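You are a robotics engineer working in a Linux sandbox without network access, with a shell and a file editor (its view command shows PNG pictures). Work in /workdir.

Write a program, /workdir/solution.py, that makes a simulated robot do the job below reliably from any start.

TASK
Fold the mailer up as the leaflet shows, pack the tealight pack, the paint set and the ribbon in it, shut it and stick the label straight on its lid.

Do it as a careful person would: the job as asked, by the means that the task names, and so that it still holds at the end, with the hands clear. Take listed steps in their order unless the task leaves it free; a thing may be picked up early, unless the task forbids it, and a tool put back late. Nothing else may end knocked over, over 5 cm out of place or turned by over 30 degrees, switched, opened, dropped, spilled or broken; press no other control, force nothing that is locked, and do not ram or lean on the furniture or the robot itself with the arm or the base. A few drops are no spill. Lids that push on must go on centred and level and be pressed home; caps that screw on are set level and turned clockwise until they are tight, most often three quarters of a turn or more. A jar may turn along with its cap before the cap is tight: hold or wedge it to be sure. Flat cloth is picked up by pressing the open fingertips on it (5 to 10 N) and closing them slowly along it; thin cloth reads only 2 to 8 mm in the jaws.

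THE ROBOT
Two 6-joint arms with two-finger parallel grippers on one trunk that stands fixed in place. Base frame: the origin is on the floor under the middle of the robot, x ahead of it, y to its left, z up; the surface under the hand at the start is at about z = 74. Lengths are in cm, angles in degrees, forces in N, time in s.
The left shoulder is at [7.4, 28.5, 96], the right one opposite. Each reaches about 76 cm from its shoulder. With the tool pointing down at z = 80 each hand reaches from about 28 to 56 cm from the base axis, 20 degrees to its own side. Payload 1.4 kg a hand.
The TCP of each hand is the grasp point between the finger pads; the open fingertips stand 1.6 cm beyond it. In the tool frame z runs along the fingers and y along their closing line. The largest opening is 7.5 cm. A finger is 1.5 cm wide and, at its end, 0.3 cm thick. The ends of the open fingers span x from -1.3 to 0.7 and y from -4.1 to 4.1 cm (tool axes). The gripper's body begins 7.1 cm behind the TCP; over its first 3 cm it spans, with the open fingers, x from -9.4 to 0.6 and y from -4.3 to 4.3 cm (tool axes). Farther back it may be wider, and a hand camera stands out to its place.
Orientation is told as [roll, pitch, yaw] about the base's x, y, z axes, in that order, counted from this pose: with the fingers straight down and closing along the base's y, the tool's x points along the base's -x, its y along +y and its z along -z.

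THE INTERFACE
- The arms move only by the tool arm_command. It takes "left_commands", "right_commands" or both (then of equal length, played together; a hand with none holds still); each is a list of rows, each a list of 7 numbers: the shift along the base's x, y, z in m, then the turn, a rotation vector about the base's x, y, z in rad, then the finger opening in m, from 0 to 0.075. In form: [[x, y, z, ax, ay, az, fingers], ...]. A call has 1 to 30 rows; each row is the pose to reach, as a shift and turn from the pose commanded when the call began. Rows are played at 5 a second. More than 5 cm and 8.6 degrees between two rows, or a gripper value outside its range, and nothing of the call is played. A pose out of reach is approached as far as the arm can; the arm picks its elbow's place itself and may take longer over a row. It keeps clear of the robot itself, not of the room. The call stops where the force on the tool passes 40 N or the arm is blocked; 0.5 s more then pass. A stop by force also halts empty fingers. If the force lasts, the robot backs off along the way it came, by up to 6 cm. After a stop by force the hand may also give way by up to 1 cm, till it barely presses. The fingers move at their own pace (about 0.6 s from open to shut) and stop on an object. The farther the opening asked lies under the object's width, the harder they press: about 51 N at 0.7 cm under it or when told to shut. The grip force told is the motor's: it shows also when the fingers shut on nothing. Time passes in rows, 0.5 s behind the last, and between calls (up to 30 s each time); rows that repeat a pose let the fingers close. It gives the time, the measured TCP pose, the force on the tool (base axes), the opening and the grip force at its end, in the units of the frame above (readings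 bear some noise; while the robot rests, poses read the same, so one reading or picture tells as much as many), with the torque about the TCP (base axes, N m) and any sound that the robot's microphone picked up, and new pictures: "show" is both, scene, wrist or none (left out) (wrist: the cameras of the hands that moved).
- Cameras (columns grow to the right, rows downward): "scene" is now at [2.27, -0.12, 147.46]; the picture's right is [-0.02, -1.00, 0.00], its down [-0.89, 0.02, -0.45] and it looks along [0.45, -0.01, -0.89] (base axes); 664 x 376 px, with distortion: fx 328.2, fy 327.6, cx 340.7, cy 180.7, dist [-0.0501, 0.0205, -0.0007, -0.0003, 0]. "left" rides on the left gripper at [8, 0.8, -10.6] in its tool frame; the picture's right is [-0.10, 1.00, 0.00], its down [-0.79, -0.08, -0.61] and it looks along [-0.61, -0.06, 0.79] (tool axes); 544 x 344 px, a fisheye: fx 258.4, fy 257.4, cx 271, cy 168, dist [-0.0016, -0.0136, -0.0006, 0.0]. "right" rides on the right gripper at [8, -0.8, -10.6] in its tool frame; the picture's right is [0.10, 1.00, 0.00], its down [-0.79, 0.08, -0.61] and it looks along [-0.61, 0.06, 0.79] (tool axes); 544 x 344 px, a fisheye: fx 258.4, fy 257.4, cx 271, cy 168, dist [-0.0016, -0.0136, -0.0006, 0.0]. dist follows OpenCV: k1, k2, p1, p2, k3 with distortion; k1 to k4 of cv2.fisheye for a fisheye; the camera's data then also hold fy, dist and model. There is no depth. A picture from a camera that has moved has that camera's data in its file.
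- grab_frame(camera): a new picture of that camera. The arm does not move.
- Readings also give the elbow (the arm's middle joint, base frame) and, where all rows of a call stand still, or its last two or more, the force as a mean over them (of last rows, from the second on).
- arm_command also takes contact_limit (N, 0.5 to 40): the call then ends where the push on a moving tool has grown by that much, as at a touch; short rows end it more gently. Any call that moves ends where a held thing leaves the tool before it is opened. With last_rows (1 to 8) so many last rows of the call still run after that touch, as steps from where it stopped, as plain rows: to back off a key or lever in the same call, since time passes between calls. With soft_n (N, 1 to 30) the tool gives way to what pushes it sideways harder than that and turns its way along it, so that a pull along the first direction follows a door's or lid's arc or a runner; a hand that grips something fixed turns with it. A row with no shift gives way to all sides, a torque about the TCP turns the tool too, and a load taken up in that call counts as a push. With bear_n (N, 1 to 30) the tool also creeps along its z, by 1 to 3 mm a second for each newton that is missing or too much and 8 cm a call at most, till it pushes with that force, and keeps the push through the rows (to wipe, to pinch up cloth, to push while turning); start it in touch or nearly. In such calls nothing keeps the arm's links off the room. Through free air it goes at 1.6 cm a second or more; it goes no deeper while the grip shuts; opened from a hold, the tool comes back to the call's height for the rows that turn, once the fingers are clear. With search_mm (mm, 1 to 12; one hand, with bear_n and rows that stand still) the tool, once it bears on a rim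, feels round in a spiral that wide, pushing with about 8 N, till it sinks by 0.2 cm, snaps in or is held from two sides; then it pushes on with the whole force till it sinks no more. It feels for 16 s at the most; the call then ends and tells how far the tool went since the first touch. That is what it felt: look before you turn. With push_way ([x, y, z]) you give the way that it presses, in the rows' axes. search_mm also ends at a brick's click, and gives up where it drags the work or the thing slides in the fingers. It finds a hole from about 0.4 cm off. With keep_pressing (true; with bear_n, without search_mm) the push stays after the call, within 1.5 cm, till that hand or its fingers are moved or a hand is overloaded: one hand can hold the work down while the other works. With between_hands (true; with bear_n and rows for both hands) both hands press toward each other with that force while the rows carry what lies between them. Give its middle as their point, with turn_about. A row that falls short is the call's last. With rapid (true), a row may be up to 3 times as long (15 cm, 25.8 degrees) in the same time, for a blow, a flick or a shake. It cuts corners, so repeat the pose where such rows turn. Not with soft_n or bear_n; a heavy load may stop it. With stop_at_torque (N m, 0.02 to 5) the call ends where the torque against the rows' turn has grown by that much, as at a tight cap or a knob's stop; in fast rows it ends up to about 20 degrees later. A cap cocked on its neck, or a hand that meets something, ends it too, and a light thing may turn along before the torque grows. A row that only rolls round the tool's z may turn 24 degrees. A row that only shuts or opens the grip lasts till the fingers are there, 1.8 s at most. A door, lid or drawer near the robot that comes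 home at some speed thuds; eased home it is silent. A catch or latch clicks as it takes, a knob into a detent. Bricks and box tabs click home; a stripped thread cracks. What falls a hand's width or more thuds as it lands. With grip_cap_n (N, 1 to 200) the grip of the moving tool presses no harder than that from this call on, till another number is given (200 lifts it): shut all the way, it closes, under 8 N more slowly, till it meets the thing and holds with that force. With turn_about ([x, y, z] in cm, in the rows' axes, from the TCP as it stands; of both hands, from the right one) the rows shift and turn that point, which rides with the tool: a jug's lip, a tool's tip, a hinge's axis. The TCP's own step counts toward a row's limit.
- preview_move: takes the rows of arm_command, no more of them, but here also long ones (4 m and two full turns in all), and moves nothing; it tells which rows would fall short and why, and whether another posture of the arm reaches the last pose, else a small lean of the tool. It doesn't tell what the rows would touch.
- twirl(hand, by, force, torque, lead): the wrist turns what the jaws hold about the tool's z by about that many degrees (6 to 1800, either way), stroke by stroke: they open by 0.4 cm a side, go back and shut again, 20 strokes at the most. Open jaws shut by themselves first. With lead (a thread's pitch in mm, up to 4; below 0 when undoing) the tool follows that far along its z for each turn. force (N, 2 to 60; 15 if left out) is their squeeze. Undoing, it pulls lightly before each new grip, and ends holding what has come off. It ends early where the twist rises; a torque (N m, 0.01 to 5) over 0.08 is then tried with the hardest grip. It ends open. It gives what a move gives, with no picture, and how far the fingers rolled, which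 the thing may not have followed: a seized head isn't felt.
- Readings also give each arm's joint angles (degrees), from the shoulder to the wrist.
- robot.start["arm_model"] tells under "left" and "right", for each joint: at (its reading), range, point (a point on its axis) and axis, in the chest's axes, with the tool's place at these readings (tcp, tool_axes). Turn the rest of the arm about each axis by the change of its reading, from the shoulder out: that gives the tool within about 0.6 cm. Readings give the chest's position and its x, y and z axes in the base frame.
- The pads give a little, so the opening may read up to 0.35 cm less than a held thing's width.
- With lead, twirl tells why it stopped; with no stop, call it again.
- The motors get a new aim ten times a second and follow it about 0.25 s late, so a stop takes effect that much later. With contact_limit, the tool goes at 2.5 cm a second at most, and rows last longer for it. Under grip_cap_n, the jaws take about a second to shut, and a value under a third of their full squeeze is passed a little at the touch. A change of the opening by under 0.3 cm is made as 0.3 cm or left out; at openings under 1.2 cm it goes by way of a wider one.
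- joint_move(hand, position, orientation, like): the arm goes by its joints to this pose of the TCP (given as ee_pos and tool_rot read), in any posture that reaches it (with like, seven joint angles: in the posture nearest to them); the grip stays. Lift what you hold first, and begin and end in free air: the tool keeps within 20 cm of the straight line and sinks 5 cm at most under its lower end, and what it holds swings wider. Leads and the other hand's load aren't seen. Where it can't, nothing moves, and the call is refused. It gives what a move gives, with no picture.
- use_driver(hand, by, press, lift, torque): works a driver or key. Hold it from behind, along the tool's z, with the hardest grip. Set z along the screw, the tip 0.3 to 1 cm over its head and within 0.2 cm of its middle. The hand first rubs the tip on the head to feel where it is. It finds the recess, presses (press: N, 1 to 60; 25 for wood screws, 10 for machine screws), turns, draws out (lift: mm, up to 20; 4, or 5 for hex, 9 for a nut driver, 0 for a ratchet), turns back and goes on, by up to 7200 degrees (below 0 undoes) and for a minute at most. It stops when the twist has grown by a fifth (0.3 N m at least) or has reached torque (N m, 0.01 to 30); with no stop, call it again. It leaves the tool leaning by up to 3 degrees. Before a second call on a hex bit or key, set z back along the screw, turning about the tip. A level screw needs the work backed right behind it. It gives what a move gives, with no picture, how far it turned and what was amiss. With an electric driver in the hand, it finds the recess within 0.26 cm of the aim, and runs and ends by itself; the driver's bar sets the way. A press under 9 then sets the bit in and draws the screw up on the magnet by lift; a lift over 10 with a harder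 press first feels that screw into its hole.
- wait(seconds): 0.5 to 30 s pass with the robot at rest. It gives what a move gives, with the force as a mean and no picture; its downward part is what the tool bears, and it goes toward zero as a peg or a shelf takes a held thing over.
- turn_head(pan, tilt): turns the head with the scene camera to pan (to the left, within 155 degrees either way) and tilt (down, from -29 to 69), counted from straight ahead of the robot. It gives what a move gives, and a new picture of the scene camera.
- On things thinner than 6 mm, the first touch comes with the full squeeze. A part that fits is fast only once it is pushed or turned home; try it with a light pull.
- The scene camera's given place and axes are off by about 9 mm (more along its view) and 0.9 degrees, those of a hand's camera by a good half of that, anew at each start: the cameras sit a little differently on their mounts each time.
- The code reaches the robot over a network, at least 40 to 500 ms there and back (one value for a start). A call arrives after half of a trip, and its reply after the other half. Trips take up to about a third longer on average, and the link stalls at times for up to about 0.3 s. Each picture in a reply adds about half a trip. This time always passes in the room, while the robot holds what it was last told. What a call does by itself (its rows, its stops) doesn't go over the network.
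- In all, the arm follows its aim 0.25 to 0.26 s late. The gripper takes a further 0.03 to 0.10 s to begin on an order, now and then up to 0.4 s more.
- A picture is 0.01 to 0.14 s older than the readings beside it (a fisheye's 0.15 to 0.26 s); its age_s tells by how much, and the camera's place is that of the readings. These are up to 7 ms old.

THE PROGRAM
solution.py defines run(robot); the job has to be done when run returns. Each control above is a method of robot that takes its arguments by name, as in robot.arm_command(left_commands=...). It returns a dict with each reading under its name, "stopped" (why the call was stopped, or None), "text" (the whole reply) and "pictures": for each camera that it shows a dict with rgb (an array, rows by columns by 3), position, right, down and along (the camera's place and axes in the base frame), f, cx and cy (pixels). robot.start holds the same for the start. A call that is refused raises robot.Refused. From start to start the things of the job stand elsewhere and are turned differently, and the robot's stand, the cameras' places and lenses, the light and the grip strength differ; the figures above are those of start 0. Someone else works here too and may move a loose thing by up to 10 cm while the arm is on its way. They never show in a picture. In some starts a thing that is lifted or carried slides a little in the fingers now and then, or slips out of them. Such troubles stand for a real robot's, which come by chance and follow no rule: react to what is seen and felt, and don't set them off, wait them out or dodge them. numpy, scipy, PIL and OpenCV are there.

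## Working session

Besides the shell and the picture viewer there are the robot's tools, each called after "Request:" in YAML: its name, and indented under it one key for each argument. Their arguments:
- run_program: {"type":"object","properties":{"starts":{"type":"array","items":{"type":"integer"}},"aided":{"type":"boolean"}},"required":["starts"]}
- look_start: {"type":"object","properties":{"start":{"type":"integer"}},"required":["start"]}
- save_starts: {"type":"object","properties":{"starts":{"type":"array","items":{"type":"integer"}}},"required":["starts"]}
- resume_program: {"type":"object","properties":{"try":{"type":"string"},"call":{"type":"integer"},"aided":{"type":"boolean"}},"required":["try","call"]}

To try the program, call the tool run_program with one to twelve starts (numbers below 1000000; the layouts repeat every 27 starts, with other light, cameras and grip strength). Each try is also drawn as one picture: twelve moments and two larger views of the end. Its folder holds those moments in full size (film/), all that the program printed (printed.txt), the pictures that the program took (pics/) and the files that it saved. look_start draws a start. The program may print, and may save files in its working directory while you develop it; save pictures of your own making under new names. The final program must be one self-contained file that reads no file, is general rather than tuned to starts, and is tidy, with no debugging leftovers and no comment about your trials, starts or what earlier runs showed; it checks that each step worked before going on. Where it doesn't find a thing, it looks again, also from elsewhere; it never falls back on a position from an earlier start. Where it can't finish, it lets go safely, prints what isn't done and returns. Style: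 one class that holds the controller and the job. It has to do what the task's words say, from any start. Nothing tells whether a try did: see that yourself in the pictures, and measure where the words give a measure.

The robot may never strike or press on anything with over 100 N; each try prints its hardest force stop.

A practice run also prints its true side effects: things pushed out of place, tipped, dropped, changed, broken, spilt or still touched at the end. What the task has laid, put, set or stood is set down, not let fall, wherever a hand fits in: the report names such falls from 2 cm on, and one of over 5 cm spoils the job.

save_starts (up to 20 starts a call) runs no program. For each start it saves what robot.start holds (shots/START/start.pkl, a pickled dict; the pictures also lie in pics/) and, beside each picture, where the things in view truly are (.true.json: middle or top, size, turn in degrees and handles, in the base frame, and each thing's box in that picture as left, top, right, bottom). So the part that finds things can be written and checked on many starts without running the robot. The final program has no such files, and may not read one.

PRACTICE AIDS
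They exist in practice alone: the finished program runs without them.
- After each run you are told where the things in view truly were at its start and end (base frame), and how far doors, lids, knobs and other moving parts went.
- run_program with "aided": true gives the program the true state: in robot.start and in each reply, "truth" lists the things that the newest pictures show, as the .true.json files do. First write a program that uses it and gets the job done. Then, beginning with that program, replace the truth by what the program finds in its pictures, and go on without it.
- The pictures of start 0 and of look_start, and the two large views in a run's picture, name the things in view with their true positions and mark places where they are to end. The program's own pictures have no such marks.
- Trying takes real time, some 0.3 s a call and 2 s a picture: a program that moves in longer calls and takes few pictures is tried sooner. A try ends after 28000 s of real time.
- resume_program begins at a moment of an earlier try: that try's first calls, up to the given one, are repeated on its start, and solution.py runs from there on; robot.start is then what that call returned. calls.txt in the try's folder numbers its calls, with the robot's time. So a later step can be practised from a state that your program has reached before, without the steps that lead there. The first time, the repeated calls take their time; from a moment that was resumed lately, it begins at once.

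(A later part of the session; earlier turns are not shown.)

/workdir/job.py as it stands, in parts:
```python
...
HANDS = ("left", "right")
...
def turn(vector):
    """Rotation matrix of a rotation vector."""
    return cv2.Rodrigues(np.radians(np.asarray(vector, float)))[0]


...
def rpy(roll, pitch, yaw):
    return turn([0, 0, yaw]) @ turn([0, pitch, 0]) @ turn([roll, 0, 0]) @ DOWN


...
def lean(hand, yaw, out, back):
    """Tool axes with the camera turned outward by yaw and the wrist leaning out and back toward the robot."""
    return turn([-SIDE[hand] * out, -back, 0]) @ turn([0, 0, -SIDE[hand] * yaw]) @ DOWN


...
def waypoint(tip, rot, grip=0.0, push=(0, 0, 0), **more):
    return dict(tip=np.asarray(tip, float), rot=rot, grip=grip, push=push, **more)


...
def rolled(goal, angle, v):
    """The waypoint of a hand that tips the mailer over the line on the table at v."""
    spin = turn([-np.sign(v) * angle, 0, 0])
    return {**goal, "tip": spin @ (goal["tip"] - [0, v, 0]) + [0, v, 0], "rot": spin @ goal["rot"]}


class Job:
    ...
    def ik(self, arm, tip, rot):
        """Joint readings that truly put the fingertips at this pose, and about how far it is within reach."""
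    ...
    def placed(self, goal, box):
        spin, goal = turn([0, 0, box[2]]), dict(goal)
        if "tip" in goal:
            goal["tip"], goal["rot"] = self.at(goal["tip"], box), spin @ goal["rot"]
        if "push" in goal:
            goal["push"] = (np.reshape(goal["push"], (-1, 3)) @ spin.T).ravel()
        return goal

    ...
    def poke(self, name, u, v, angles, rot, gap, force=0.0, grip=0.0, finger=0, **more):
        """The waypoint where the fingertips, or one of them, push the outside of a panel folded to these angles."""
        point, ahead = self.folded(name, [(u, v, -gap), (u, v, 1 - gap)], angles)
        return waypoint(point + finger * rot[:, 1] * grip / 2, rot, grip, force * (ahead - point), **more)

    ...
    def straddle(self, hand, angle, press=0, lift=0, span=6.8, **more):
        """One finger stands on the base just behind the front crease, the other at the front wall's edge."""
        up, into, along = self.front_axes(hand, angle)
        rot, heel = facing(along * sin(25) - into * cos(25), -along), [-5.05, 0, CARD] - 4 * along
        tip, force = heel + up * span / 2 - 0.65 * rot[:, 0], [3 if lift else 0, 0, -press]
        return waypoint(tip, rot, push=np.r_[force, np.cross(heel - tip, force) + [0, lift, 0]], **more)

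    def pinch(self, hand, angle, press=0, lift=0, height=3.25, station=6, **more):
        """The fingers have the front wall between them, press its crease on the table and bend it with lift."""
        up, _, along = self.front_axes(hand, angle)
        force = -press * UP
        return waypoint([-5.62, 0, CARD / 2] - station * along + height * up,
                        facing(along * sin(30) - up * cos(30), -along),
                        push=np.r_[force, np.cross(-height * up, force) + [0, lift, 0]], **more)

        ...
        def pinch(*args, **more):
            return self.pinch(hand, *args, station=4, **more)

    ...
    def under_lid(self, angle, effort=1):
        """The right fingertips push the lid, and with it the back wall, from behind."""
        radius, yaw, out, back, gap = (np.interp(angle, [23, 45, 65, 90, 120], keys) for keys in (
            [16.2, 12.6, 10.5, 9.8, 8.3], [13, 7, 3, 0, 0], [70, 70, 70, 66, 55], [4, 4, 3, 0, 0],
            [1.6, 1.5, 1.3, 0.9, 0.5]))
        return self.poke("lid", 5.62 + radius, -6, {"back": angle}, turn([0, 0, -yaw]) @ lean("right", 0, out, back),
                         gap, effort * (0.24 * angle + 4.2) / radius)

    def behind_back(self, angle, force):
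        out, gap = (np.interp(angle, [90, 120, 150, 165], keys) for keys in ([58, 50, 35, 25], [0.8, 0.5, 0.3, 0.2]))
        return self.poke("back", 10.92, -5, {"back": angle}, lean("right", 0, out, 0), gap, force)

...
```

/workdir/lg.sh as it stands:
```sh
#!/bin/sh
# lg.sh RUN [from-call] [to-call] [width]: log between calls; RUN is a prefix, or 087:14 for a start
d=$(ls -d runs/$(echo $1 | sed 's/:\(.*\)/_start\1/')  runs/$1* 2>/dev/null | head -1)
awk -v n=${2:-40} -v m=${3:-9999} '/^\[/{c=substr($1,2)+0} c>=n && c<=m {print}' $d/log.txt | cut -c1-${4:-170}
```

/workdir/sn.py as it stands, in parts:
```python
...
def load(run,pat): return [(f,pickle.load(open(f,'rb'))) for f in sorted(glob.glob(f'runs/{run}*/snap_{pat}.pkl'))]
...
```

```bash
cd /workdir; cat > t15.py <<'E'
import pickle,numpy as np,job
from job import *
from lay import truth
class R: pass
r=R(); r.start=pickle.load(open('shots/0/start.pkl','rb')); j=Job(r)
np.set_printoptions(suppress=True,precision=0)
print(j.arms['right'].limits.tolist())
for c,yaw in (((30,-48),171),((32,-39),164),((30,-48),-9),((65,-32),87),((65,-32),-93)):
  for back in (10,26,38):
    spin=turn([0,0,yaw]); G=waypoint(np.r_[c,75.5],spin@rpy(0,-back,0)); q,m=j.ik(j.arms['right'],G['tip'],G['rot']); print(c,yaw,back,q,round(m,1),G['tip']+G['rot']@[8,-.8,-12.2])
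E
python3 t15.py; ./lg.sh 106:22 358 430 200
```

```text
[[-148.0, 173.0], [-88.0, 118.0], [2.0, 175.0], [-88.0, 88.0], [2.0, 178.0], [-118.0, 118.0]]
(30, -48) 171 10 [-38.  25. 126.  38.  95. 151.] -8.4 [ 40. -49.  86.]
(30, -48) 171 26 [-34.  36. 109.  59. 101. 158.] -9.9 [ 43. -49.  83.]
(30, -48) 171 38 [-31.  47.  94.  75. 103. 162.] -11.0 [ 44. -49.  80.]
(32, -39) 164 10 [-19.  21. 133.  37.  91. 177.] -14.7 [ 42. -41.  86.]
(32, -39) 164 26 [-19.  34. 114.  58.  91. 178.] -14.9 [ 44. -42.  83.]
(32, -39) 164 38 [-18.  45.  99.  74.  91. 178.] -15.0 [ 46. -42.  80.]
(30, -48) -9 10 [-36.  24. 127.  20.  85. -27.] 12.0 [ 20. -47.  86.]
(30, -48) -9 26 [-41.  16. 143.  -2.  77. -29.] 8.0 [ 17. -47.  83.]
(30, -48) -9 38 [-46.  14. 154. -20.  68. -30.] 5.3 [ 16. -47.  80.]
(65, -32) 87 10 [ -1.  82.  19.  79.  80. -88.] -5.7 [ 65. -42.  86.]
(65, -32) 87 26 [ -6.  82.  19.  80.  64. -93.] -5.9 [ 65. -45.  83.]
(65, -32) 87 38 [ -9.  84.  19.  83.  52. -98.] -6.6 [ 65. -46.  80.]
(65, -32) -93 10 [ -3.  82.  19.  79. 100.  90.] -5.7 [ 65. -22.  86.]
(65, -32) -93 26 [  2.  82.  19.  81. 116.  96.] -6.2 [ 65. -19.  83.]
(65, -32) -93 38 [  6.  84.  19.  84. 128. 101.] -7.0 [ 65. -18.  80.]
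[360] place_tray:1259  B=89 | d[-0.1,-0.0,0] L[-3.6,27.9,17.0]F[0,-1,0]g0.0/44
[362] let_go_of_tray:1245  rt=90 | d[0.0,0.4,1] R[-0.5,-8.6,2.3]F[-1,0,0]g3.0/0
[364] let_go_of_tray:1246   | d[0.0,0.4,1] R[-0.4,-8.9,10.2]F[0,-1,-1]g3.0/0
[366] choose_place:765   | d[0.0,0.4,1] L[-10.3,41.9,22.1]F[-1,-2,-1]g7.5/0 R[-8.6,-42.2,22.3]F[0,0,0]g7.5/0
    place [40. -1.  0.]
    fit 2 moved [ 0.01 -0.01 -0.01] err [ 0.04 -0.11  0.2 ] {'lid': -17} 275 1
    filling 0.0004994104 [('tealight pack', [25.3, -32.8, 1.9], 87.0, 0), ('paint set', [16.3, -31.8, 1.9], 80.0, 0), ('ribbon', [7.4, -30.8, 1.8], 84.0, 0)]
[372] seek:744   | d[-0.0,0.1,-0] R[-9.5,-42.4,22.3]F[0,0,-1]g7.5/0
[375] seek:754   | d[-0.0,0.1,-0] R[10.7,-31.4,11.3]F[0,-1,0]g7.5/0
[378] pull_nearer:1291   | d[-0.0,0.1,-0] R[24.2,-35.3,7.3]F[0,0,0]g0.0/42
[380] pack:1375   | d[-0.0,0.1,-0] R[24.2,-35.4,7.3]F[0,1,0]g7.5/0
[382] choose_place:765   | d[-0.0,0.1,-0] L[-9.6,41.9,22.1]F[0,-1,-1]g7.5/0 R[-9.6,-42.0,22.5]F[1,0,0]g7.5/0
    place [40. -1.  0.]
    fit 2 moved [ 0.01  0.   -0.04] err [ 0.05 -0.11  0.18] {'lid': -17} 275 1
    filling 0.0006755646 [('tealight pack', [20.6, -32.5, 1.9], 82.0, 0), ('paint set', [16.3, -31.8, 1.9], 80.0, 0), ('ribbon', [7.4, -30.8, 1.8], 84.0, 0)]
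[388] seek:744   | d[-0.0,0.1,-0] R[-9.6,-42.0,22.5]F[1,-1,0]g7.5/0
[391] seek:754   | d[-0.0,0.1,-0] R[10.9,-31.5,11.1]F[-3,-1,-1]g7.5/0
[394] seek:754   | d[-0.0,0.1,-0] R[1.4,-30.5,10.8]F[2,-1,0]g7.5/0
[397] seek:754   | d[-0.0,0.1,-0] R[-0.2,-26.4,10.9]F[2,0,1]g7.5/0
[400] seek:754   | d[-0.0,0.1,-0] R[16.8,-28.2,11.4]F[-2,0,0]g7.5/0
[403] seek:754   | d[-0.0,0.1,-0] R[15.1,-46.6,10.9]F[1,0,0]g7.5/0
[406] seek:754   | d[-0.0,0.1,-0] R[-2.7,-47.4,11.0]F[1,0,0]g7.5/0
[409] seek:754   | d[-0.0,0.1,-0] R[-10.8,-35.0,11.0]F[1,0,0]g7.5/0
[412] seek:754   | d[-0.0,0.1,-0] R[6.9,-37.1,11.2]F[-2,0,0]g7.5/0
TROUBLE ['pack:1371', 'pick:1296', 'seek:758'] RuntimeError('the tealight pack was not found')
[416] let_go:1627   | d[-0.0,0.1,-0] L[-9.6,41.9,22.1]F[0,0,0]g7.5/0 R[6.9,-37.1,11.2]F[-2,0,-1]g7.5/0
[418] let_go:1635   | d[-0.0,0.1,-0] L[-9.7,41.9,22.2]F[-2,0,0]g7.5/0
[420] let_go:1635   | d[-0.0,0.1,-0] R[7.1,-37.1,11.4]F[-1,0,-1]g7.5/0
[422] let_go:1639   | d[-0.0,0.1,-0] R[6.2,-37.1,20.3]F[0,0,-1]g7.5/0
[424] let_go:1642   | d[-0.0,0.1,-0] L[-9.6,41.9,22.2]F[0,0,1]g7.5/0
[427] let_go:1642   | d[-0.0,0.1,-0] R[-9.1,-42.1,22.2]F[2,-2,0]g7.5/0
    relocated [39.53  0.15 -0.02] {'lid': -17}
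```

```bash
cd /workdir; ./lg.sh 106:13 66 200 200 | sed "s/'\(work\|move\|play\|run\|add_rows\|leg\|<lambda>\|<genexpr>\):[0-9]*',\? \?//g"
```

```text
[66] lift_front_edge:961   | d[0.0,0.0,-0] L[-8.5,3.3,7.3]F[0,1,0]g7.4/0
    fit 2 moved [ 0.02  0.   -0.08] err [ 0.01 -0.   -0.04] {'front': 0} 193 0
[69] lift_front_edge:962   | d[-0.0,0.0,0] L[-8.6,3.3,1.8]F[0,-1,0]g7.4/0
[71] lift_front_edge:964   | d[-0.0,0.0,0] L[-8.9,3.9,-0.2]F[-1,1,21]g7.4/0
[73] lift_front_edge:965   | d[-0.3,-0.1,0] L[-9.0,4.2,-0.2]F[-1,0,24]g6.9/0
[75] lift_front_edge:967   | d[-0.3,-0.1,0] L[-9.0,4.2,-0.2]F[-1,0,24]g6.8/16
[79] lift_front_edge:968  F=54 | d[-0.1,0.0,0] L[-6.9,3.7,2.4]F[-4,-3,23]g5.9/14
[81] lift_front_edge:971  F=28 | d[0.2,0.2,0] L[-7.1,3.6,3.3]F[-1,2,10]g7.4/0
[83] lift_front_edge:972   | d[0.2,0.3,0] L[-7.9,3.5,6.9]F[2,0,0]g7.5/0
    fit 2 moved [ 0.27  0.29 -0.2 ] err [ 0.09 -0.01 -0.24] {'front': 28} 167 0
[86] bend_front:1001   | d[-0.1,0.0,0] L[-8.2,4.2,2.6]F[-1,-1,0]g5.3/0
[88] bend_front:1003  F=47 | d[1.4,0.5,1] L[-7.5,4.0,3.6]F[0,-1,4]g0.5/16
[90] bend_front:1006  F=117 | d[1.4,0.4,2] L[-2.1,3.9,4.3]F[1,4,10]g0.3/60
[92] bend_front:1007  F=88 | d[1.1,-0.2,2] L[-5.0,3.4,5.0]F[1,0,8]g0.3/60
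[94] bend_front:1009   | d[1.1,-0.2,2] L[-4.9,3.4,5.0]F[-1,1,1]g0.3/60
[96] bend_front:1009   | d[1.1,-1.4,0] L[-4.6,3.2,4.8]F[1,-1,0]g0.3/60
[104] bend_front:1009   | d[1.1,-1.4,0] L[-4.7,3.3,4.5]F[-1,2,20]g0.3/60
    fit 2 moved [ 1.2  -1.45  0.06] err [ 0.07 -0.02 -0.11] {} 229 0
[107] bend_front:1009   | d[-0.1,0.1,0] L[-5.8,4.7,4.9]F[0,0,2]g0.3/60
[109] bend_front:1009  F=86 | d[0.2,-0.7,-1] L[-5.5,4.1,4.8]F[1,-1,4]g0.3/60
[117] bend_front:1009   | d[0.4,-0.6,-0] L[-5.5,4.2,4.5]F[-2,1,22]g0.3/60
    fit 2 moved [ 0.5  -0.68 -0.36] err [ 0.07 -0.05  0.04] {} 235 0
[120] bend_front:1010  F=58 | d[0.1,0.1,1] L[-8.0,4.8,3.9]F[-6,0,16]g0.3/60
[122] release_front:1037  F=46 | d[-0.1,0.4,1] L[-8.9,7.2,1.6]F[1,0,2]g3.3/0
[124] release_front:1038   | d[-0.3,0.5,1] L[-10.4,6.6,12.3]F[0,0,-1]g3.2/0
    fit 2 moved [-0.26  0.48  0.84] err [ 0.   -0.07  0.3 ] {'front': 57} 148 30
== rfe call 125 t=165 cpu=12 [39.73 -0.7   0.48] F=47
[127] hold_front:1020   | d[-0.0,0.1,-0] L[-9.0,6.8,11.2]F[-1,0,0]g2.9/0
    fit 2 moved [ 0.05  0.01 -0.13] err [ 0.05 -0.06  0.18] {} 152 31
[130] hold_front:1022   | d[-0.1,0.1,-0] L[-10.4,8.1,4.2]F[1,0,1]g2.9/0
[138] hold_front:1024  F=57 | d[-0.2,-0.1,1] L[-6.9,6.3,2.0]F[0,0,0]g0.2/60
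[140] hold_front:1027  F=93 | d[-0.8,0.3,2] L[-6.4,6.7,2.2]F[-1,1,8]g0.2/60
    fit 2 moved [-0.73  0.22  1.33] err [ 0.02 -0.04 -0.21] {} 236 0
[143] hold_front:1034   | d[-0.0,0.0,0] L[-5.5,6.7,2.2]F[-1,-1,13]g0.2/60
[145] fold_front_ear:1118   | d[-0.0,0.0,0] R[-7.8,-16.2,11.4]F[1,0,0]g0.0/46
[148] fold_front_ear:1119  rfe=56 | d[-0.0,0.7,0] R[-4.4,-11.1,3.3]F[6,-12,8]g0.0/46
[150] fold_front_ear:1120   | d[-0.0,0.7,0] R[-2.7,-15.5,11.3]F[0,0,-1]g0.0/46
    fit 2 moved [ 0.08  0.73 -0.05] err [ 0.11 -0.01 -0.31] {'lid': 0} 237 0
    is_bent right_front_ear False
[155] hold_front:1034   | d[-0.0,-0.0,0] L[-5.6,6.5,2.2]F[0,3,14]g0.2/60
[157] fold_front_ear:1118   | d[-0.0,-0.0,0] R[-7.8,-16.2,11.4]F[1,1,0]g0.0/46
[160] fold_front_ear:1119  rfe=59 | d[-0.1,0.0,0] R[-3.6,-12.0,3.6]F[6,-13,9]g0.0/46
[162] fold_front_ear:1120   | d[-0.1,0.0,0] R[-2.8,-15.2,11.4]F[0,0,0]g0.0/46
    fit 2 moved [-0.01  0.03 -0.02] err [ 0.11  0.03 -0.36] {'lid': 0} 218 0
    is_bent right_front_ear True
== back call 164 t=206 cpu=13 [39.13  0.3   1.53] rfe=60 F=93
[167] hold_front:1034   | d[-0.1,-0.0,0] L[-5.6,6.5,2.2]F[0,2,15]g0.2/60
[169] fold_back:1078  F=81 rfe=33 | d[-0.3,-0.3,0] L[-6.2,6.0,2.4]F[1,0,-1]g0.2/60
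    fit 2 moved [-0.2  -0.39  0.5 ] err [ 0.1  -0.04  0.12] {} 178 0
[172] fold_back:1081  lo=2 lt=15 li=7 | d[0.2,1.5,1] tilt24 L[-5.6,8.4,6.0]F[-1,1,5]g0.2/60 R[18.3,-17.0,9.1]F[2,0,0]g0.0/46
[174] fold_back:1082   | d[0.2,1.5,1] tilt24 R[21.0,-5.9,5.1]F[0,0,1]g0.0/46
[176] fold_back:1083  lfe=-2 rw=13 F=102 L=5 lt=1 li=1 B=10 | d[0.3,0.5,2] tilt15 L[-5.7,6.9,2.2]F[-1,6,17]g0.2/60 R[21.0,-5.9,4.7]F[-1,0,-1]g0.0/46
[178] fold_back:1085  rw=35 lfe=-4 lo=-1 F=138 L=3 | d[-5.6,2.1,-2] tilt38 L[-9.3,9.1,-0.3]F[-2,2,2]g0.2/60 R[4.3,-6.4,8.6]F[2,0,-2]g0.0/46
[180] fold_back:1086  rbe=2 lfe=-1 F=121 B=2 | d[-7.6,3.4,-8] tilt54 L[-11.0,10.8,-2.2]F[0,1,0]g0.2/60 R[-1.7,-6.5,1.5]F[3,-2,0]g0.0/46
[182] fold_back:1089  rbe=5 F=124 rfe=2 | d[-8.0,3.2,-10] tilt57 R[-3.6,-7.4,0.2]F[3,-2,1]g0.0/45
[184] fold_back:1093   | d[-8.0,3.2,-10] tilt57 R[-3.6,-7.4,0.2]F[2,-2,0]g0.0/46
[186] fold_back:1094  F=134 rw=28 rbe=1 B=0 L=1 | d[-5.0,1.4,-3] tilt35 R[10.4,-15.5,12.5]F[-2,0,0]g0.0/46 L[-8.7,8.6,-0.2]F[-1,2,2]g0.2/60
    fit 2 moved [ 0.18  1.25 -3.59] err [ 5.18 -0.19 -0.97] {'lid': -47, 'left_back_ear': -33, 'right_back_ear': -60} 90 121
    fit 12 moved [-4.83  1.07 -2.97] err [ 0.18 -0.37 -0.36] {'lid': -31, 'left_back_ear': -33, 'right_back_ear': -6} 142 85
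TROUBLE ['fold_back:1098', 'locate:587'] RuntimeError("the mailer doesn't look as it should")
[191] let_go:1627  F=121 | d[-3.3,0.4,-1] tilt23 L[-7.7,7.3,1.1]F[-3,2,2]g0.2/60 R[10.4,-15.5,12.5]F[-2,0,1]g0.0/46
[193] let_go:1635  F=84 | d[-2.1,0.4,-3] tilt4 L[-8.0,7.3,0.7]F[-2,1,6]g2.6/0
[195] let_go:1639  F=77 | d[-1.9,0.6,-4] L[-6.8,11.6,8.8]F[0,0,0]g2.6/0
[197] let_go:1635   | d[-1.9,0.6,-4] R[10.3,-15.5,12.4]F[-2,1,1]g2.4/0
[199] let_go:1639   | d[-1.9,0.6,-4] R[10.3,-15.5,19.3]F[1,0,0]g2.4/0
```

```bash
cd /workdir; ./lg.sh 106:24 58 215 175 | sed "s/'\(work\|move\|play\|run\|add_rows\|leg\|<lambda>\|<genexpr>\):[0-9]*',\? \?//g" | grep -v let_go | head -70
```

```text
[59] choose_place:765   | d[0.0,0.0,0] L[-1.8,26.0,21.9]F[-1,0,0]g7.5/0 R[-14.0,-57.1,21.7]F[0,0,1]g7.5/0
    place [42. 14.  0.]
    fit 2 moved [ 0.01 -0.    0.  ] err [ 0.01 -0.01 -0.01] {'front': 0} 288 1
[64] choose_place:765   | d[-0.0,0.0,0] L[-1.8,26.0,21.9]F[-2,0,0]g7.5/0 R[-14.0,-57.1,21.7]F[-1,0,-1]g7.5/0
    place [40.   14.    8.28]
[68] slide_blank:908   | d[0.0,0.0,0] L[0.9,-0.4,8.3]F[0,0,1]g7.5/0
[71] slide_blank:909   | d[-0.0,0.0,0] L[0.5,-0.3,0.7]F[-3,2,12]g7.5/0
[73] slide_blank:916   | d[0.9,-0.4,0] L[1.8,-1.2,0.9]F[-7,4,16]g7.4/0
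    fit 2 moved [ 0.92 -0.44  0.13] err [ 0.05 -0.06  0.06] {} 235 0
[76] slide_blank:916   | d[2.8,-1.2,1] L[4.5,-4.3,0.9]F[-5,1,10]g7.5/0
    fit 2 moved [ 2.78 -1.28  0.37] err [ 0.02 -0.04 -0.14] {} 233 0
[79] slide_blank:916   | d[0.9,-0.3,1] L[2.9,-3.3,0.9]F[-5,2,11]g7.5/0
    fit 2 moved [ 0.88 -0.27  0.33] err [ 0.01 -0.01 -0.38] {} 239 8
[82] slide_blank:919   | d[-0.4,0.5,-1] L[1.0,-0.8,8.7]F[1,0,-1]g7.5/0
[84] slide_blank:920   | d[-0.4,0.5,-1] L[0.7,21.9,17.1]F[0,0,-1]g0.0/41
    fit 2 moved [-0.39  0.46 -0.6 ] err [ 0.01 -0.05  0.15] {} 292 0
[87] fold_front:1049   | d[-0.0,0.1,-0] L[0.0,21.2,17.0]F[1,0,0]g0.0/41 R[-8.2,-34.2,17.1]F[2,0,-1]g0.0/41
[89] lift_front_edge:961   | d[-0.0,0.1,-0] L[-8.7,3.3,7.4]F[1,-1,0]g7.4/0
    fit 2 moved [ 0.02 -0.02 -0.07] err [ 0.04 -0.07  0.08] {'front': 0} 226 0
[92] lift_front_edge:962   | d[-0.0,0.1,-0] L[-8.9,3.4,1.7]F[-1,0,0]g7.4/0
[96] lift_front_edge:964   | d[-0.0,0.1,-0] L[-9.6,3.9,0.1]F[4,2,26]g7.3/0
[98] lift_front_edge:965   | d[0.1,0.1,-0] L[-9.8,4.0,0.0]F[-2,1,27]g7.0/0
[100] lift_front_edge:967   | d[-0.0,-0.0,-0] L[-9.7,4.0,0.0]F[1,0,25]g6.4/12
[104] lift_front_edge:968  F=53 | d[-0.0,0.1,-0] L[-7.0,3.7,2.6]F[-4,0,23]g5.9/14
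[108] lift_front_edge:971  F=26 | d[0.4,-0.0,-1] L[-7.0,3.6,3.3]F[0,1,14]g7.4/0 stopped in row 2 (left hand): the force on the tool passed its limit at 40 N (the readings
[110] lift_front_edge:972   | d[0.8,0.3,-1] L[-7.0,3.6,6.0]F[1,0,0]g7.5/0
    fit 2 moved [ 0.75  0.23 -1.2 ] err [-0.01 -0.04  0.01] {'front': 25} 207 0
[116] bend_front:1001  F=20 | d[1.7,-0.5,2] L[-8.0,3.8,2.6]F[0,0,-1]g5.3/0 PV1:left : row 12 (row 12: joint 3 at its end (1 is at the shoul stopped in row 17 (left hand): the 
[118] bend_front:1003  F=44 | d[2.9,-0.9,2] L[-6.9,3.5,3.9]F[-2,0,3]g0.4/16
[120] bend_front:1006  F=114 | d[2.6,-1.0,1] L[-1.3,3.4,4.6]F[2,0,13]g0.2/53
[122] bend_front:1007  F=86 | d[2.6,-1.1,1] L[-3.6,3.3,5.1]F[-1,2,12]g0.2/53
[124] bend_front:1009   | d[2.6,-1.1,1] L[-3.6,3.3,5.2]F[0,2,4]g0.2/53
[126] bend_front:1009  F=88 | d[1.7,-0.3,4] L[-4.3,4.0,5.1]F[-1,2,6]g0.2/53
[134] bend_front:1009   | d[1.7,-0.3,4] L[-4.9,4.1,4.4]F[-2,8,32]g0.2/53
    fit 2 moved [ 1.7  -0.28  4.04] err [-0.02 -0.02 -0.2 ] {} 236 1
[137] bend_front:1009   | d[0.1,0.0,0] L[-5.9,4.7,5.1]F[1,4,8]g0.2/53
[139] bend_front:1009  F=84 | d[0.9,-0.7,-1] L[-5.4,4.2,5.0]F[2,-1,7]g0.2/53
[149] bend_front:1009   | d[0.9,-0.7,-1] L[-5.1,4.1,5.1]F[0,-2,4]g0.2/54 stopped in row 4 (left hand): the force on the tool passed its limit at 42 N (the readings stopped in 
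TROUBLE ['fold_front:1050', 'bend_front:1009', 'carry:988', ] RuntimeError('a move was cut short: stopped in row 4 
    relocated [42.43 13.86 -1.88] {'front': 51}
[173] choose_place:765   | d[-0.0,-0.0,-0] L[-14.2,27.4,19.8]F[-1,1,0]g7.5/0 R[-10.6,-56.3,22.0]F[-1,0,0]g7.5/0
    place [42.5 14.   0. ]
    fit 2 moved [ 0.02  0.03 -0.03] err [0.04 0.04 0.17] {'front': 51} 225 1
[178] fold_front:1049   | d[-0.0,-0.0,-0] L[-6.4,20.3,12.9]F[0,0,0]g0.0/41 R[-2.3,-33.8,17.1]F[0,0,-1]g0.0/40
[182] bend_front:1001   | d[0.4,-0.1,-0] L[-11.6,4.5,1.9]F[-1,0,3]g5.4/0 stopped in row 16 (left hand): the force on the tool passed its limit at 57 N (the reading stopped in 
TROUBLE ['fold_front:1050', 'bend_front:1001', ] RuntimeError('a move was cut short: stopped in row 2 (left hand): 
    relocated [ 43.84  16.54 -12.62] {'front': 65}
[202] choose_place:765   | d[0.2,-0.1,0] L[-20.4,20.9,19.9]F[-1,0,-1]g7.5/0 R[-0.6,-60.2,22.0]F[2,0,0]g7.5/0
    place [43. 14.  0.]
    fit 2 moved [ 0.17  0.02 -0.11] err [-0.08  0.08 -0.27] {'front': 59} 216 0
[207] choose_place:765   | d[0.1,-0.1,0] L[-20.5,20.9,19.9]F[-1,0,0]g7.5/0 R[-0.7,-60.2,22.0]F[1,-1,1]g7.5/0
    place [ 40.    14.   -12.68]
[211] slide_blank:908   | d[0.1,-0.1,0] L[-0.6,-1.8,4.9]F[0,0,0]g7.5/0
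[214] slide_blank:909  F=45 | d[-0.3,-0.0,-0] L[-2.8,-1.7,0.8]F[-5,4,28]g7.4/0
```

```bash
cd /workdir; for r in 25 7 10 22; do echo $r; grep -h 'fold_back:108[356]\|fold_front_ear:1119\|bend_front:100[67]' runs/106_start$r/log.txt | cut -c1-170; done; python3 - <<'E'
import pickle,numpy as np,sys
sys.path.insert(0,'.')
np.set_printoptions(suppress=True,precision=2,linewidth=150)
for r,c in (('25','label'),('7','shut'),('10','rib'),('22','tea'),('13','back')):
    st=pickle.load(open(f'runs/106_start{r}/ck_{c}.pkl','rb'))
    for h in('left','right'): print(r,h,st['job']['arms'][h].lag.ravel())
E
```

```text
25
[144] bend_front:1006  F=118 | d[0.5,0.1,-0] R[-3.1,-3.6,3.8]F[0,-1,8]g0.3/10
[146] bend_front:1007  F=89 | d[0.5,0.1,-0] R[-5.1,-3.5,4.4]F[0,1,4]g0.3/11
[191] fold_front_ear:1119  rfe=169 | d[-0.2,0.1,-1] R[-4.5,-6.9,2.7]F[4,-2,0]g0.0/46
[207] fold_back:1083  rw=16 F=92 lo=1 L=5 lt=1 B=11 li=1 | d[-0.0,1.5,3] tilt6 L[-6.4,6.7,3.2]F[-1,5,13]g0.2/60 R[20.4,-6.5,2.7]F[-2,-2,0]g0.0/46
[209] fold_back:1085  L=-3 B=95 | d[-0.5,1.1,1] L[-6.3,6.6,3.2]F[0,3,14]g0.2/60 R[5.4,-7.1,8.5]F[6,-2,0]g0.0/46
[211] fold_back:1086  rbe=-5 F=57 B=139 | d[-0.7,1.1,0] L[-8.3,6.6,2.9]F[-14,11,25]g0.2/60 R[0.9,-5.7,4.2]F[3,-2,8]g0.0/46
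[318] fold_front_ear:1119  lfe=172 F=88 | d[-0.3,-0.2,0] L[-4.9,6.3,3.0]F[3,0,3]g0.0/46
7
[158] bend_front:1006  F=120 B=0 | d[-0.2,0.1,-1] R[-4.0,-3.9,3.3]F[-1,0,7]g0.3/16
[160] bend_front:1007  F=91 | d[-0.1,0.0,-0] R[-5.8,-3.8,3.8]F[0,0,4]g0.3/16
[205] fold_front_ear:1119  rfe=172 | d[-0.2,-0.0,-2] R[-5.0,-6.4,3.2]F[4,-1,-1]g0.0/43
[221] fold_back:1083  rw=31 F=92 L=6 lt=1 B=12 li=1 | d[0.7,1.1,3] tilt8 L[-5.8,6.8,3.1]F[-2,4,12]g0.2/56 R[21.0,-5.9,4.9]F[1,-1,-2]g0.0/43
[223] fold_back:1085  rw=18 lo=1 L=-3 B=98 | d[0.3,0.8,1] L[-5.6,6.7,3.2]F[1,3,14]g0.2/56 R[5.6,-6.7,9.8]F[6,-4,0]g0.0/43
[225] fold_back:1086  rbe=-4 F=56 B=139 L=-1 | d[0.0,0.7,0] L[-7.7,6.6,2.8]F[-8,8,17]g0.2/56 R[1.0,-4.9,4.8]F[4,0,7]g0.0/43
[334] fold_front_ear:1119  lfe=170 | d[-0.1,-0.2,-0] L[-4.7,6.1,3.0]F[3,1,2]g0.0/42
10
[260] bend_front:1006  F=117 | d[0.6,-0.3,1] L[-3.2,3.6,3.6]F[-1,0,7]g0.3/14
[262] bend_front:1007  F=88 | d[0.5,-0.3,1] L[-5.2,3.6,4.3]F[1,1,5]g0.3/14
[305] fold_front_ear:1119  rfe=170 | d[-0.3,-0.1,-1] R[-5.1,-6.8,3.1]F[4,-2,0]g0.0/44
[321] fold_back:1083  rw=24 F=92 L=7 lt=1 li=1 B=13 | d[0.0,1.5,3] tilt6 L[-6.4,7.4,3.0]F[-1,5,15]g0.2/57 R[21.1,-6.0,4.3]F[0,0,-1]g0.0/44
[323] fold_back:1085  rw=18 L=-1 B=96 | d[-0.3,1.3,1] L[-6.2,7.4,3.0]F[1,3,14]g0.2/57 R[5.2,-6.4,9.5]F[4,-1,0]g0.0/43
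[325] fold_back:1086  rbe=-5 F=56 B=139 lo=0 | d[-0.3,1.2,0] L[-7.7,7.4,2.7]F[-12,11,21]g0.2/57 R[1.2,-5.1,4.4]F[4,-2,7]g0.0/44
[428] fold_front_ear:1119  lfe=170 | d[-0.2,-0.1,1] L[-4.9,6.4,3.1]F[3,1,1]g0.0/44
22
[131] bend_front:1006  F=118 rfe=-6 rt=2 | d[0.4,0.4,-0] R[-3.2,-3.8,3.7]F[0,1,7]g0.3/16
[133] bend_front:1007  F=89 rfe=-4 ri=2 | d[0.4,0.4,-0] R[-5.2,-3.6,4.2]F[1,0,4]g0.3/16
[178] fold_front_ear:1119  rfe=172 | d[-0.5,-0.0,-3] R[-5.3,-7.0,3.0]F[5,-2,1]g0.0/44
[194] fold_back:1083  rw=24 F=92 L=5 lt=1 B=12 li=1 | d[0.5,1.3,3] tilt8 L[-5.9,6.8,3.3]F[-2,4,13]g0.2/57 R[20.5,-5.7,3.8]F[-3,-1,-2]g0.0/44
[196] fold_back:1085  rw=19 F=90 L=-4 B=99 | d[-0.1,0.8,-1] L[-5.8,6.6,3.3]F[-1,2,13]g0.2/57 R[5.1,-6.6,9.6]F[7,-3,1]g0.0/43
[198] fold_back:1086  F=56 rbe=-5 B=139 L=-1 lo=0 | d[-0.2,0.7,-1] L[-7.8,6.5,2.9]F[-5,6,14]g0.2/57 R[0.8,-5.0,4.6]F[5,-1,7]g0.0/44
[307] fold_front_ear:1119  lfe=172 | d[-0.2,0.0,0] L[-5.0,6.2,3.3]F[3,0,1]g0.0/42
25 left [-0.08  0.04 -0.47 -0.47 -0.44 -0.33  0.42  0.62  0.42  0.3   0.37  0.12]
25 right [-0.31 -0.42 -0.83 -0.27 -0.77 -0.23  0.08  1.06 -0.33  1.21  0.3   0.24]
7 left [-0.15 -0.28 -0.65 -0.5  -0.27  0.26  0.31  0.82 -0.    0.03  0.37  0.5 ]
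7 right [ 0.09 -0.2  -0.77 -0.11 -0.04  0.06  0.42  0.81 -0.41  0.32  0.43  0.31]
10 left [-0.19 -0.52 -0.42 -0.3  -0.09 -0.49 -0.17  0.72  0.2   2.66 -0.1   0.22]
10 right [-0.2  -0.49 -0.71 -0.02  0.15 -0.14  0.07  0.32 -0.1   0.04  0.32 -0.01]
22 left [ 0.03 -0.42 -0.45 -0.14 -0.07 -0.01  0.3   0.31  0.21  0.3   0.21  0.13]
22 right [-0.23 -0.79 -0.73 -0.82 -0.44  0.01  0.32  0.37  0.25  0.33  0.12  0.24]
13 left [-0.72 -0.14 -0.19 -0.86 -0.44 -0.01 -0.01  2.96  2.01  0.3   0.45  1.14]
13 right [-0.17 -0.68 -0.45 -0.3  -0.35 -0.33  0.17  0.68  0.45  0.3   0.35  0.33]
```

```bash
cd /workdir; cat > t15.py <<'E'
import pickle,numpy as np,job
from job import *
class R: pass
r=R(); r.start=pickle.load(open('shots/0/start.pkl','rb')); j=Job(r)
np.set_printoptions(suppress=True,precision=0)
for box in ([40,14,8],[40,14,-15],[42,14,0],[39.5,8,0],[39.5,3,0],[42,14,-15],[42,14,-25]):
  print(box)
  for h in HANDS:
    G={'st':j.straddle(h,47),'p55':j.pinch(h,55,station=4),'p120':j.pinch(h,120,station=4)}
    if h=='left': G.update(h56=j.pinch(h,56),h90=j.pinch(h,90),roll=rolled(j.pinch(h,80),24,14.6))
    else: G.update(under=j.under_lid(23),bb=j.behind_back(160,0),sr=j.poke('right_inner',-1.3,-20.8,{'right_outer':20},lean(h,0,50,34),1))
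    o=[]
    for k,g in G.items():
        g=j.placed(g,box); q,m=j.ik(j.arms[h],g['tip'],g['rot']); o.append(f"{k}:{m:.1f}/e{q[2]:.0f}/c{(g['tip']+g['rot']@[8,0,-12.2])[0]:.0f}")
    print('  ',h,*o)
E
python3 t15.py
```

```text
[40, 14, 8]
   left st:2.5/e83/c36 p55:1.2/e170/c26 p120:7.4/e96/c37 h56:0.7/e172/c26 h90:9.7/e136/c32 roll:6.1/e151/c30
   right st:-5.6/e19/c41 p55:12.8/e124/c31 p120:-1.0/e19/c42 under:-3.0/e19/c52 bb:3.9/e59/c34 sr:10.5/e133/c30
[40, 14, -15]
   left st:-1.9/e64/c43 p55:3.0/e163/c34 p120:2.2/e77/c44 h56:3.5/e160/c34 h90:4.6/e120/c39 roll:-2.2/e118/c39
   right st:1.5/e42/c34 p55:15.3/e106/c25 p120:5.7/e68/c35 under:9.3/e84/c46 bb:10.4/e88/c30 sr:2.3/e161/c19
[42, 14, 0]
   left st:-0.5/e67/c40 p55:2.3/e166/c31 p120:4.4/e82/c41 h56:2.3/e166/c31 h90:9.5/e126/c36 roll:5.0/e135/c35
   right st:-5.0/e19/c40 p55:14.5/e117/c31 p120:-0.3/e19/c41 under:-0.7/e19/c52 bb:4.7/e63/c35 sr:8.7/e140/c28
[39.5, 8, 0]
   left st:1.3/e73/c38 p55:2.6/e165/c28 p120:6.6/e88/c39 h56:2.1/e167/c28 h90:11.2/e130/c34 roll:7.0/e147/c32
   right st:-1.2/e27/c38 p55:10.2/e134/c28 p120:5.0/e64/c39 under:3.3/e55/c50 bb:9.9/e86/c32 sr:6.6/e149/c26
[39.5, 3, 0]
   left st:1.3/e65/c38 p55:4.6/e157/c28 p120:7.2/e84/c39 h56:3.9/e159/c28 h90:12.2/e126/c34 roll:6.6/e149/c32
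   right st:0.8/e51/c38 p55:7.5/e145/c28 p120:7.2/e75/c39 under:4.1/e60/c50 bb:12.0/e94/c32 sr:6.8/e148/c26
[42, 14, -15]
   left st:-3.5/e53/c45 p55:4.2/e158/c36 p120:1.0/e68/c46 h56:3.5/e156/c36 h90:4.5/e114/c41 roll:-1.9/e112/c41
   right st:-0.2/e19/c36 p55:15.3/e104/c27 p120:4.0/e59/c37 under:7.4/e76/c48 bb:8.8/e82/c32 sr:3.4/e157/c21
[42, 14, -25]
   left st:-5.3/e43/c47 p55:0.1/e149/c39 p120:-1.0/e58/c49 h56:-1.1/e145/c40 h90:1.4/e106/c45 roll:-5.3/e97/c45
   right st:3.1/e53/c34 p55:11.6/e92/c25 p120:6.6/e72/c34 under:10.8/e96/c45 bb:11.1/e90/c31 sr:2.1/e162/c18
```

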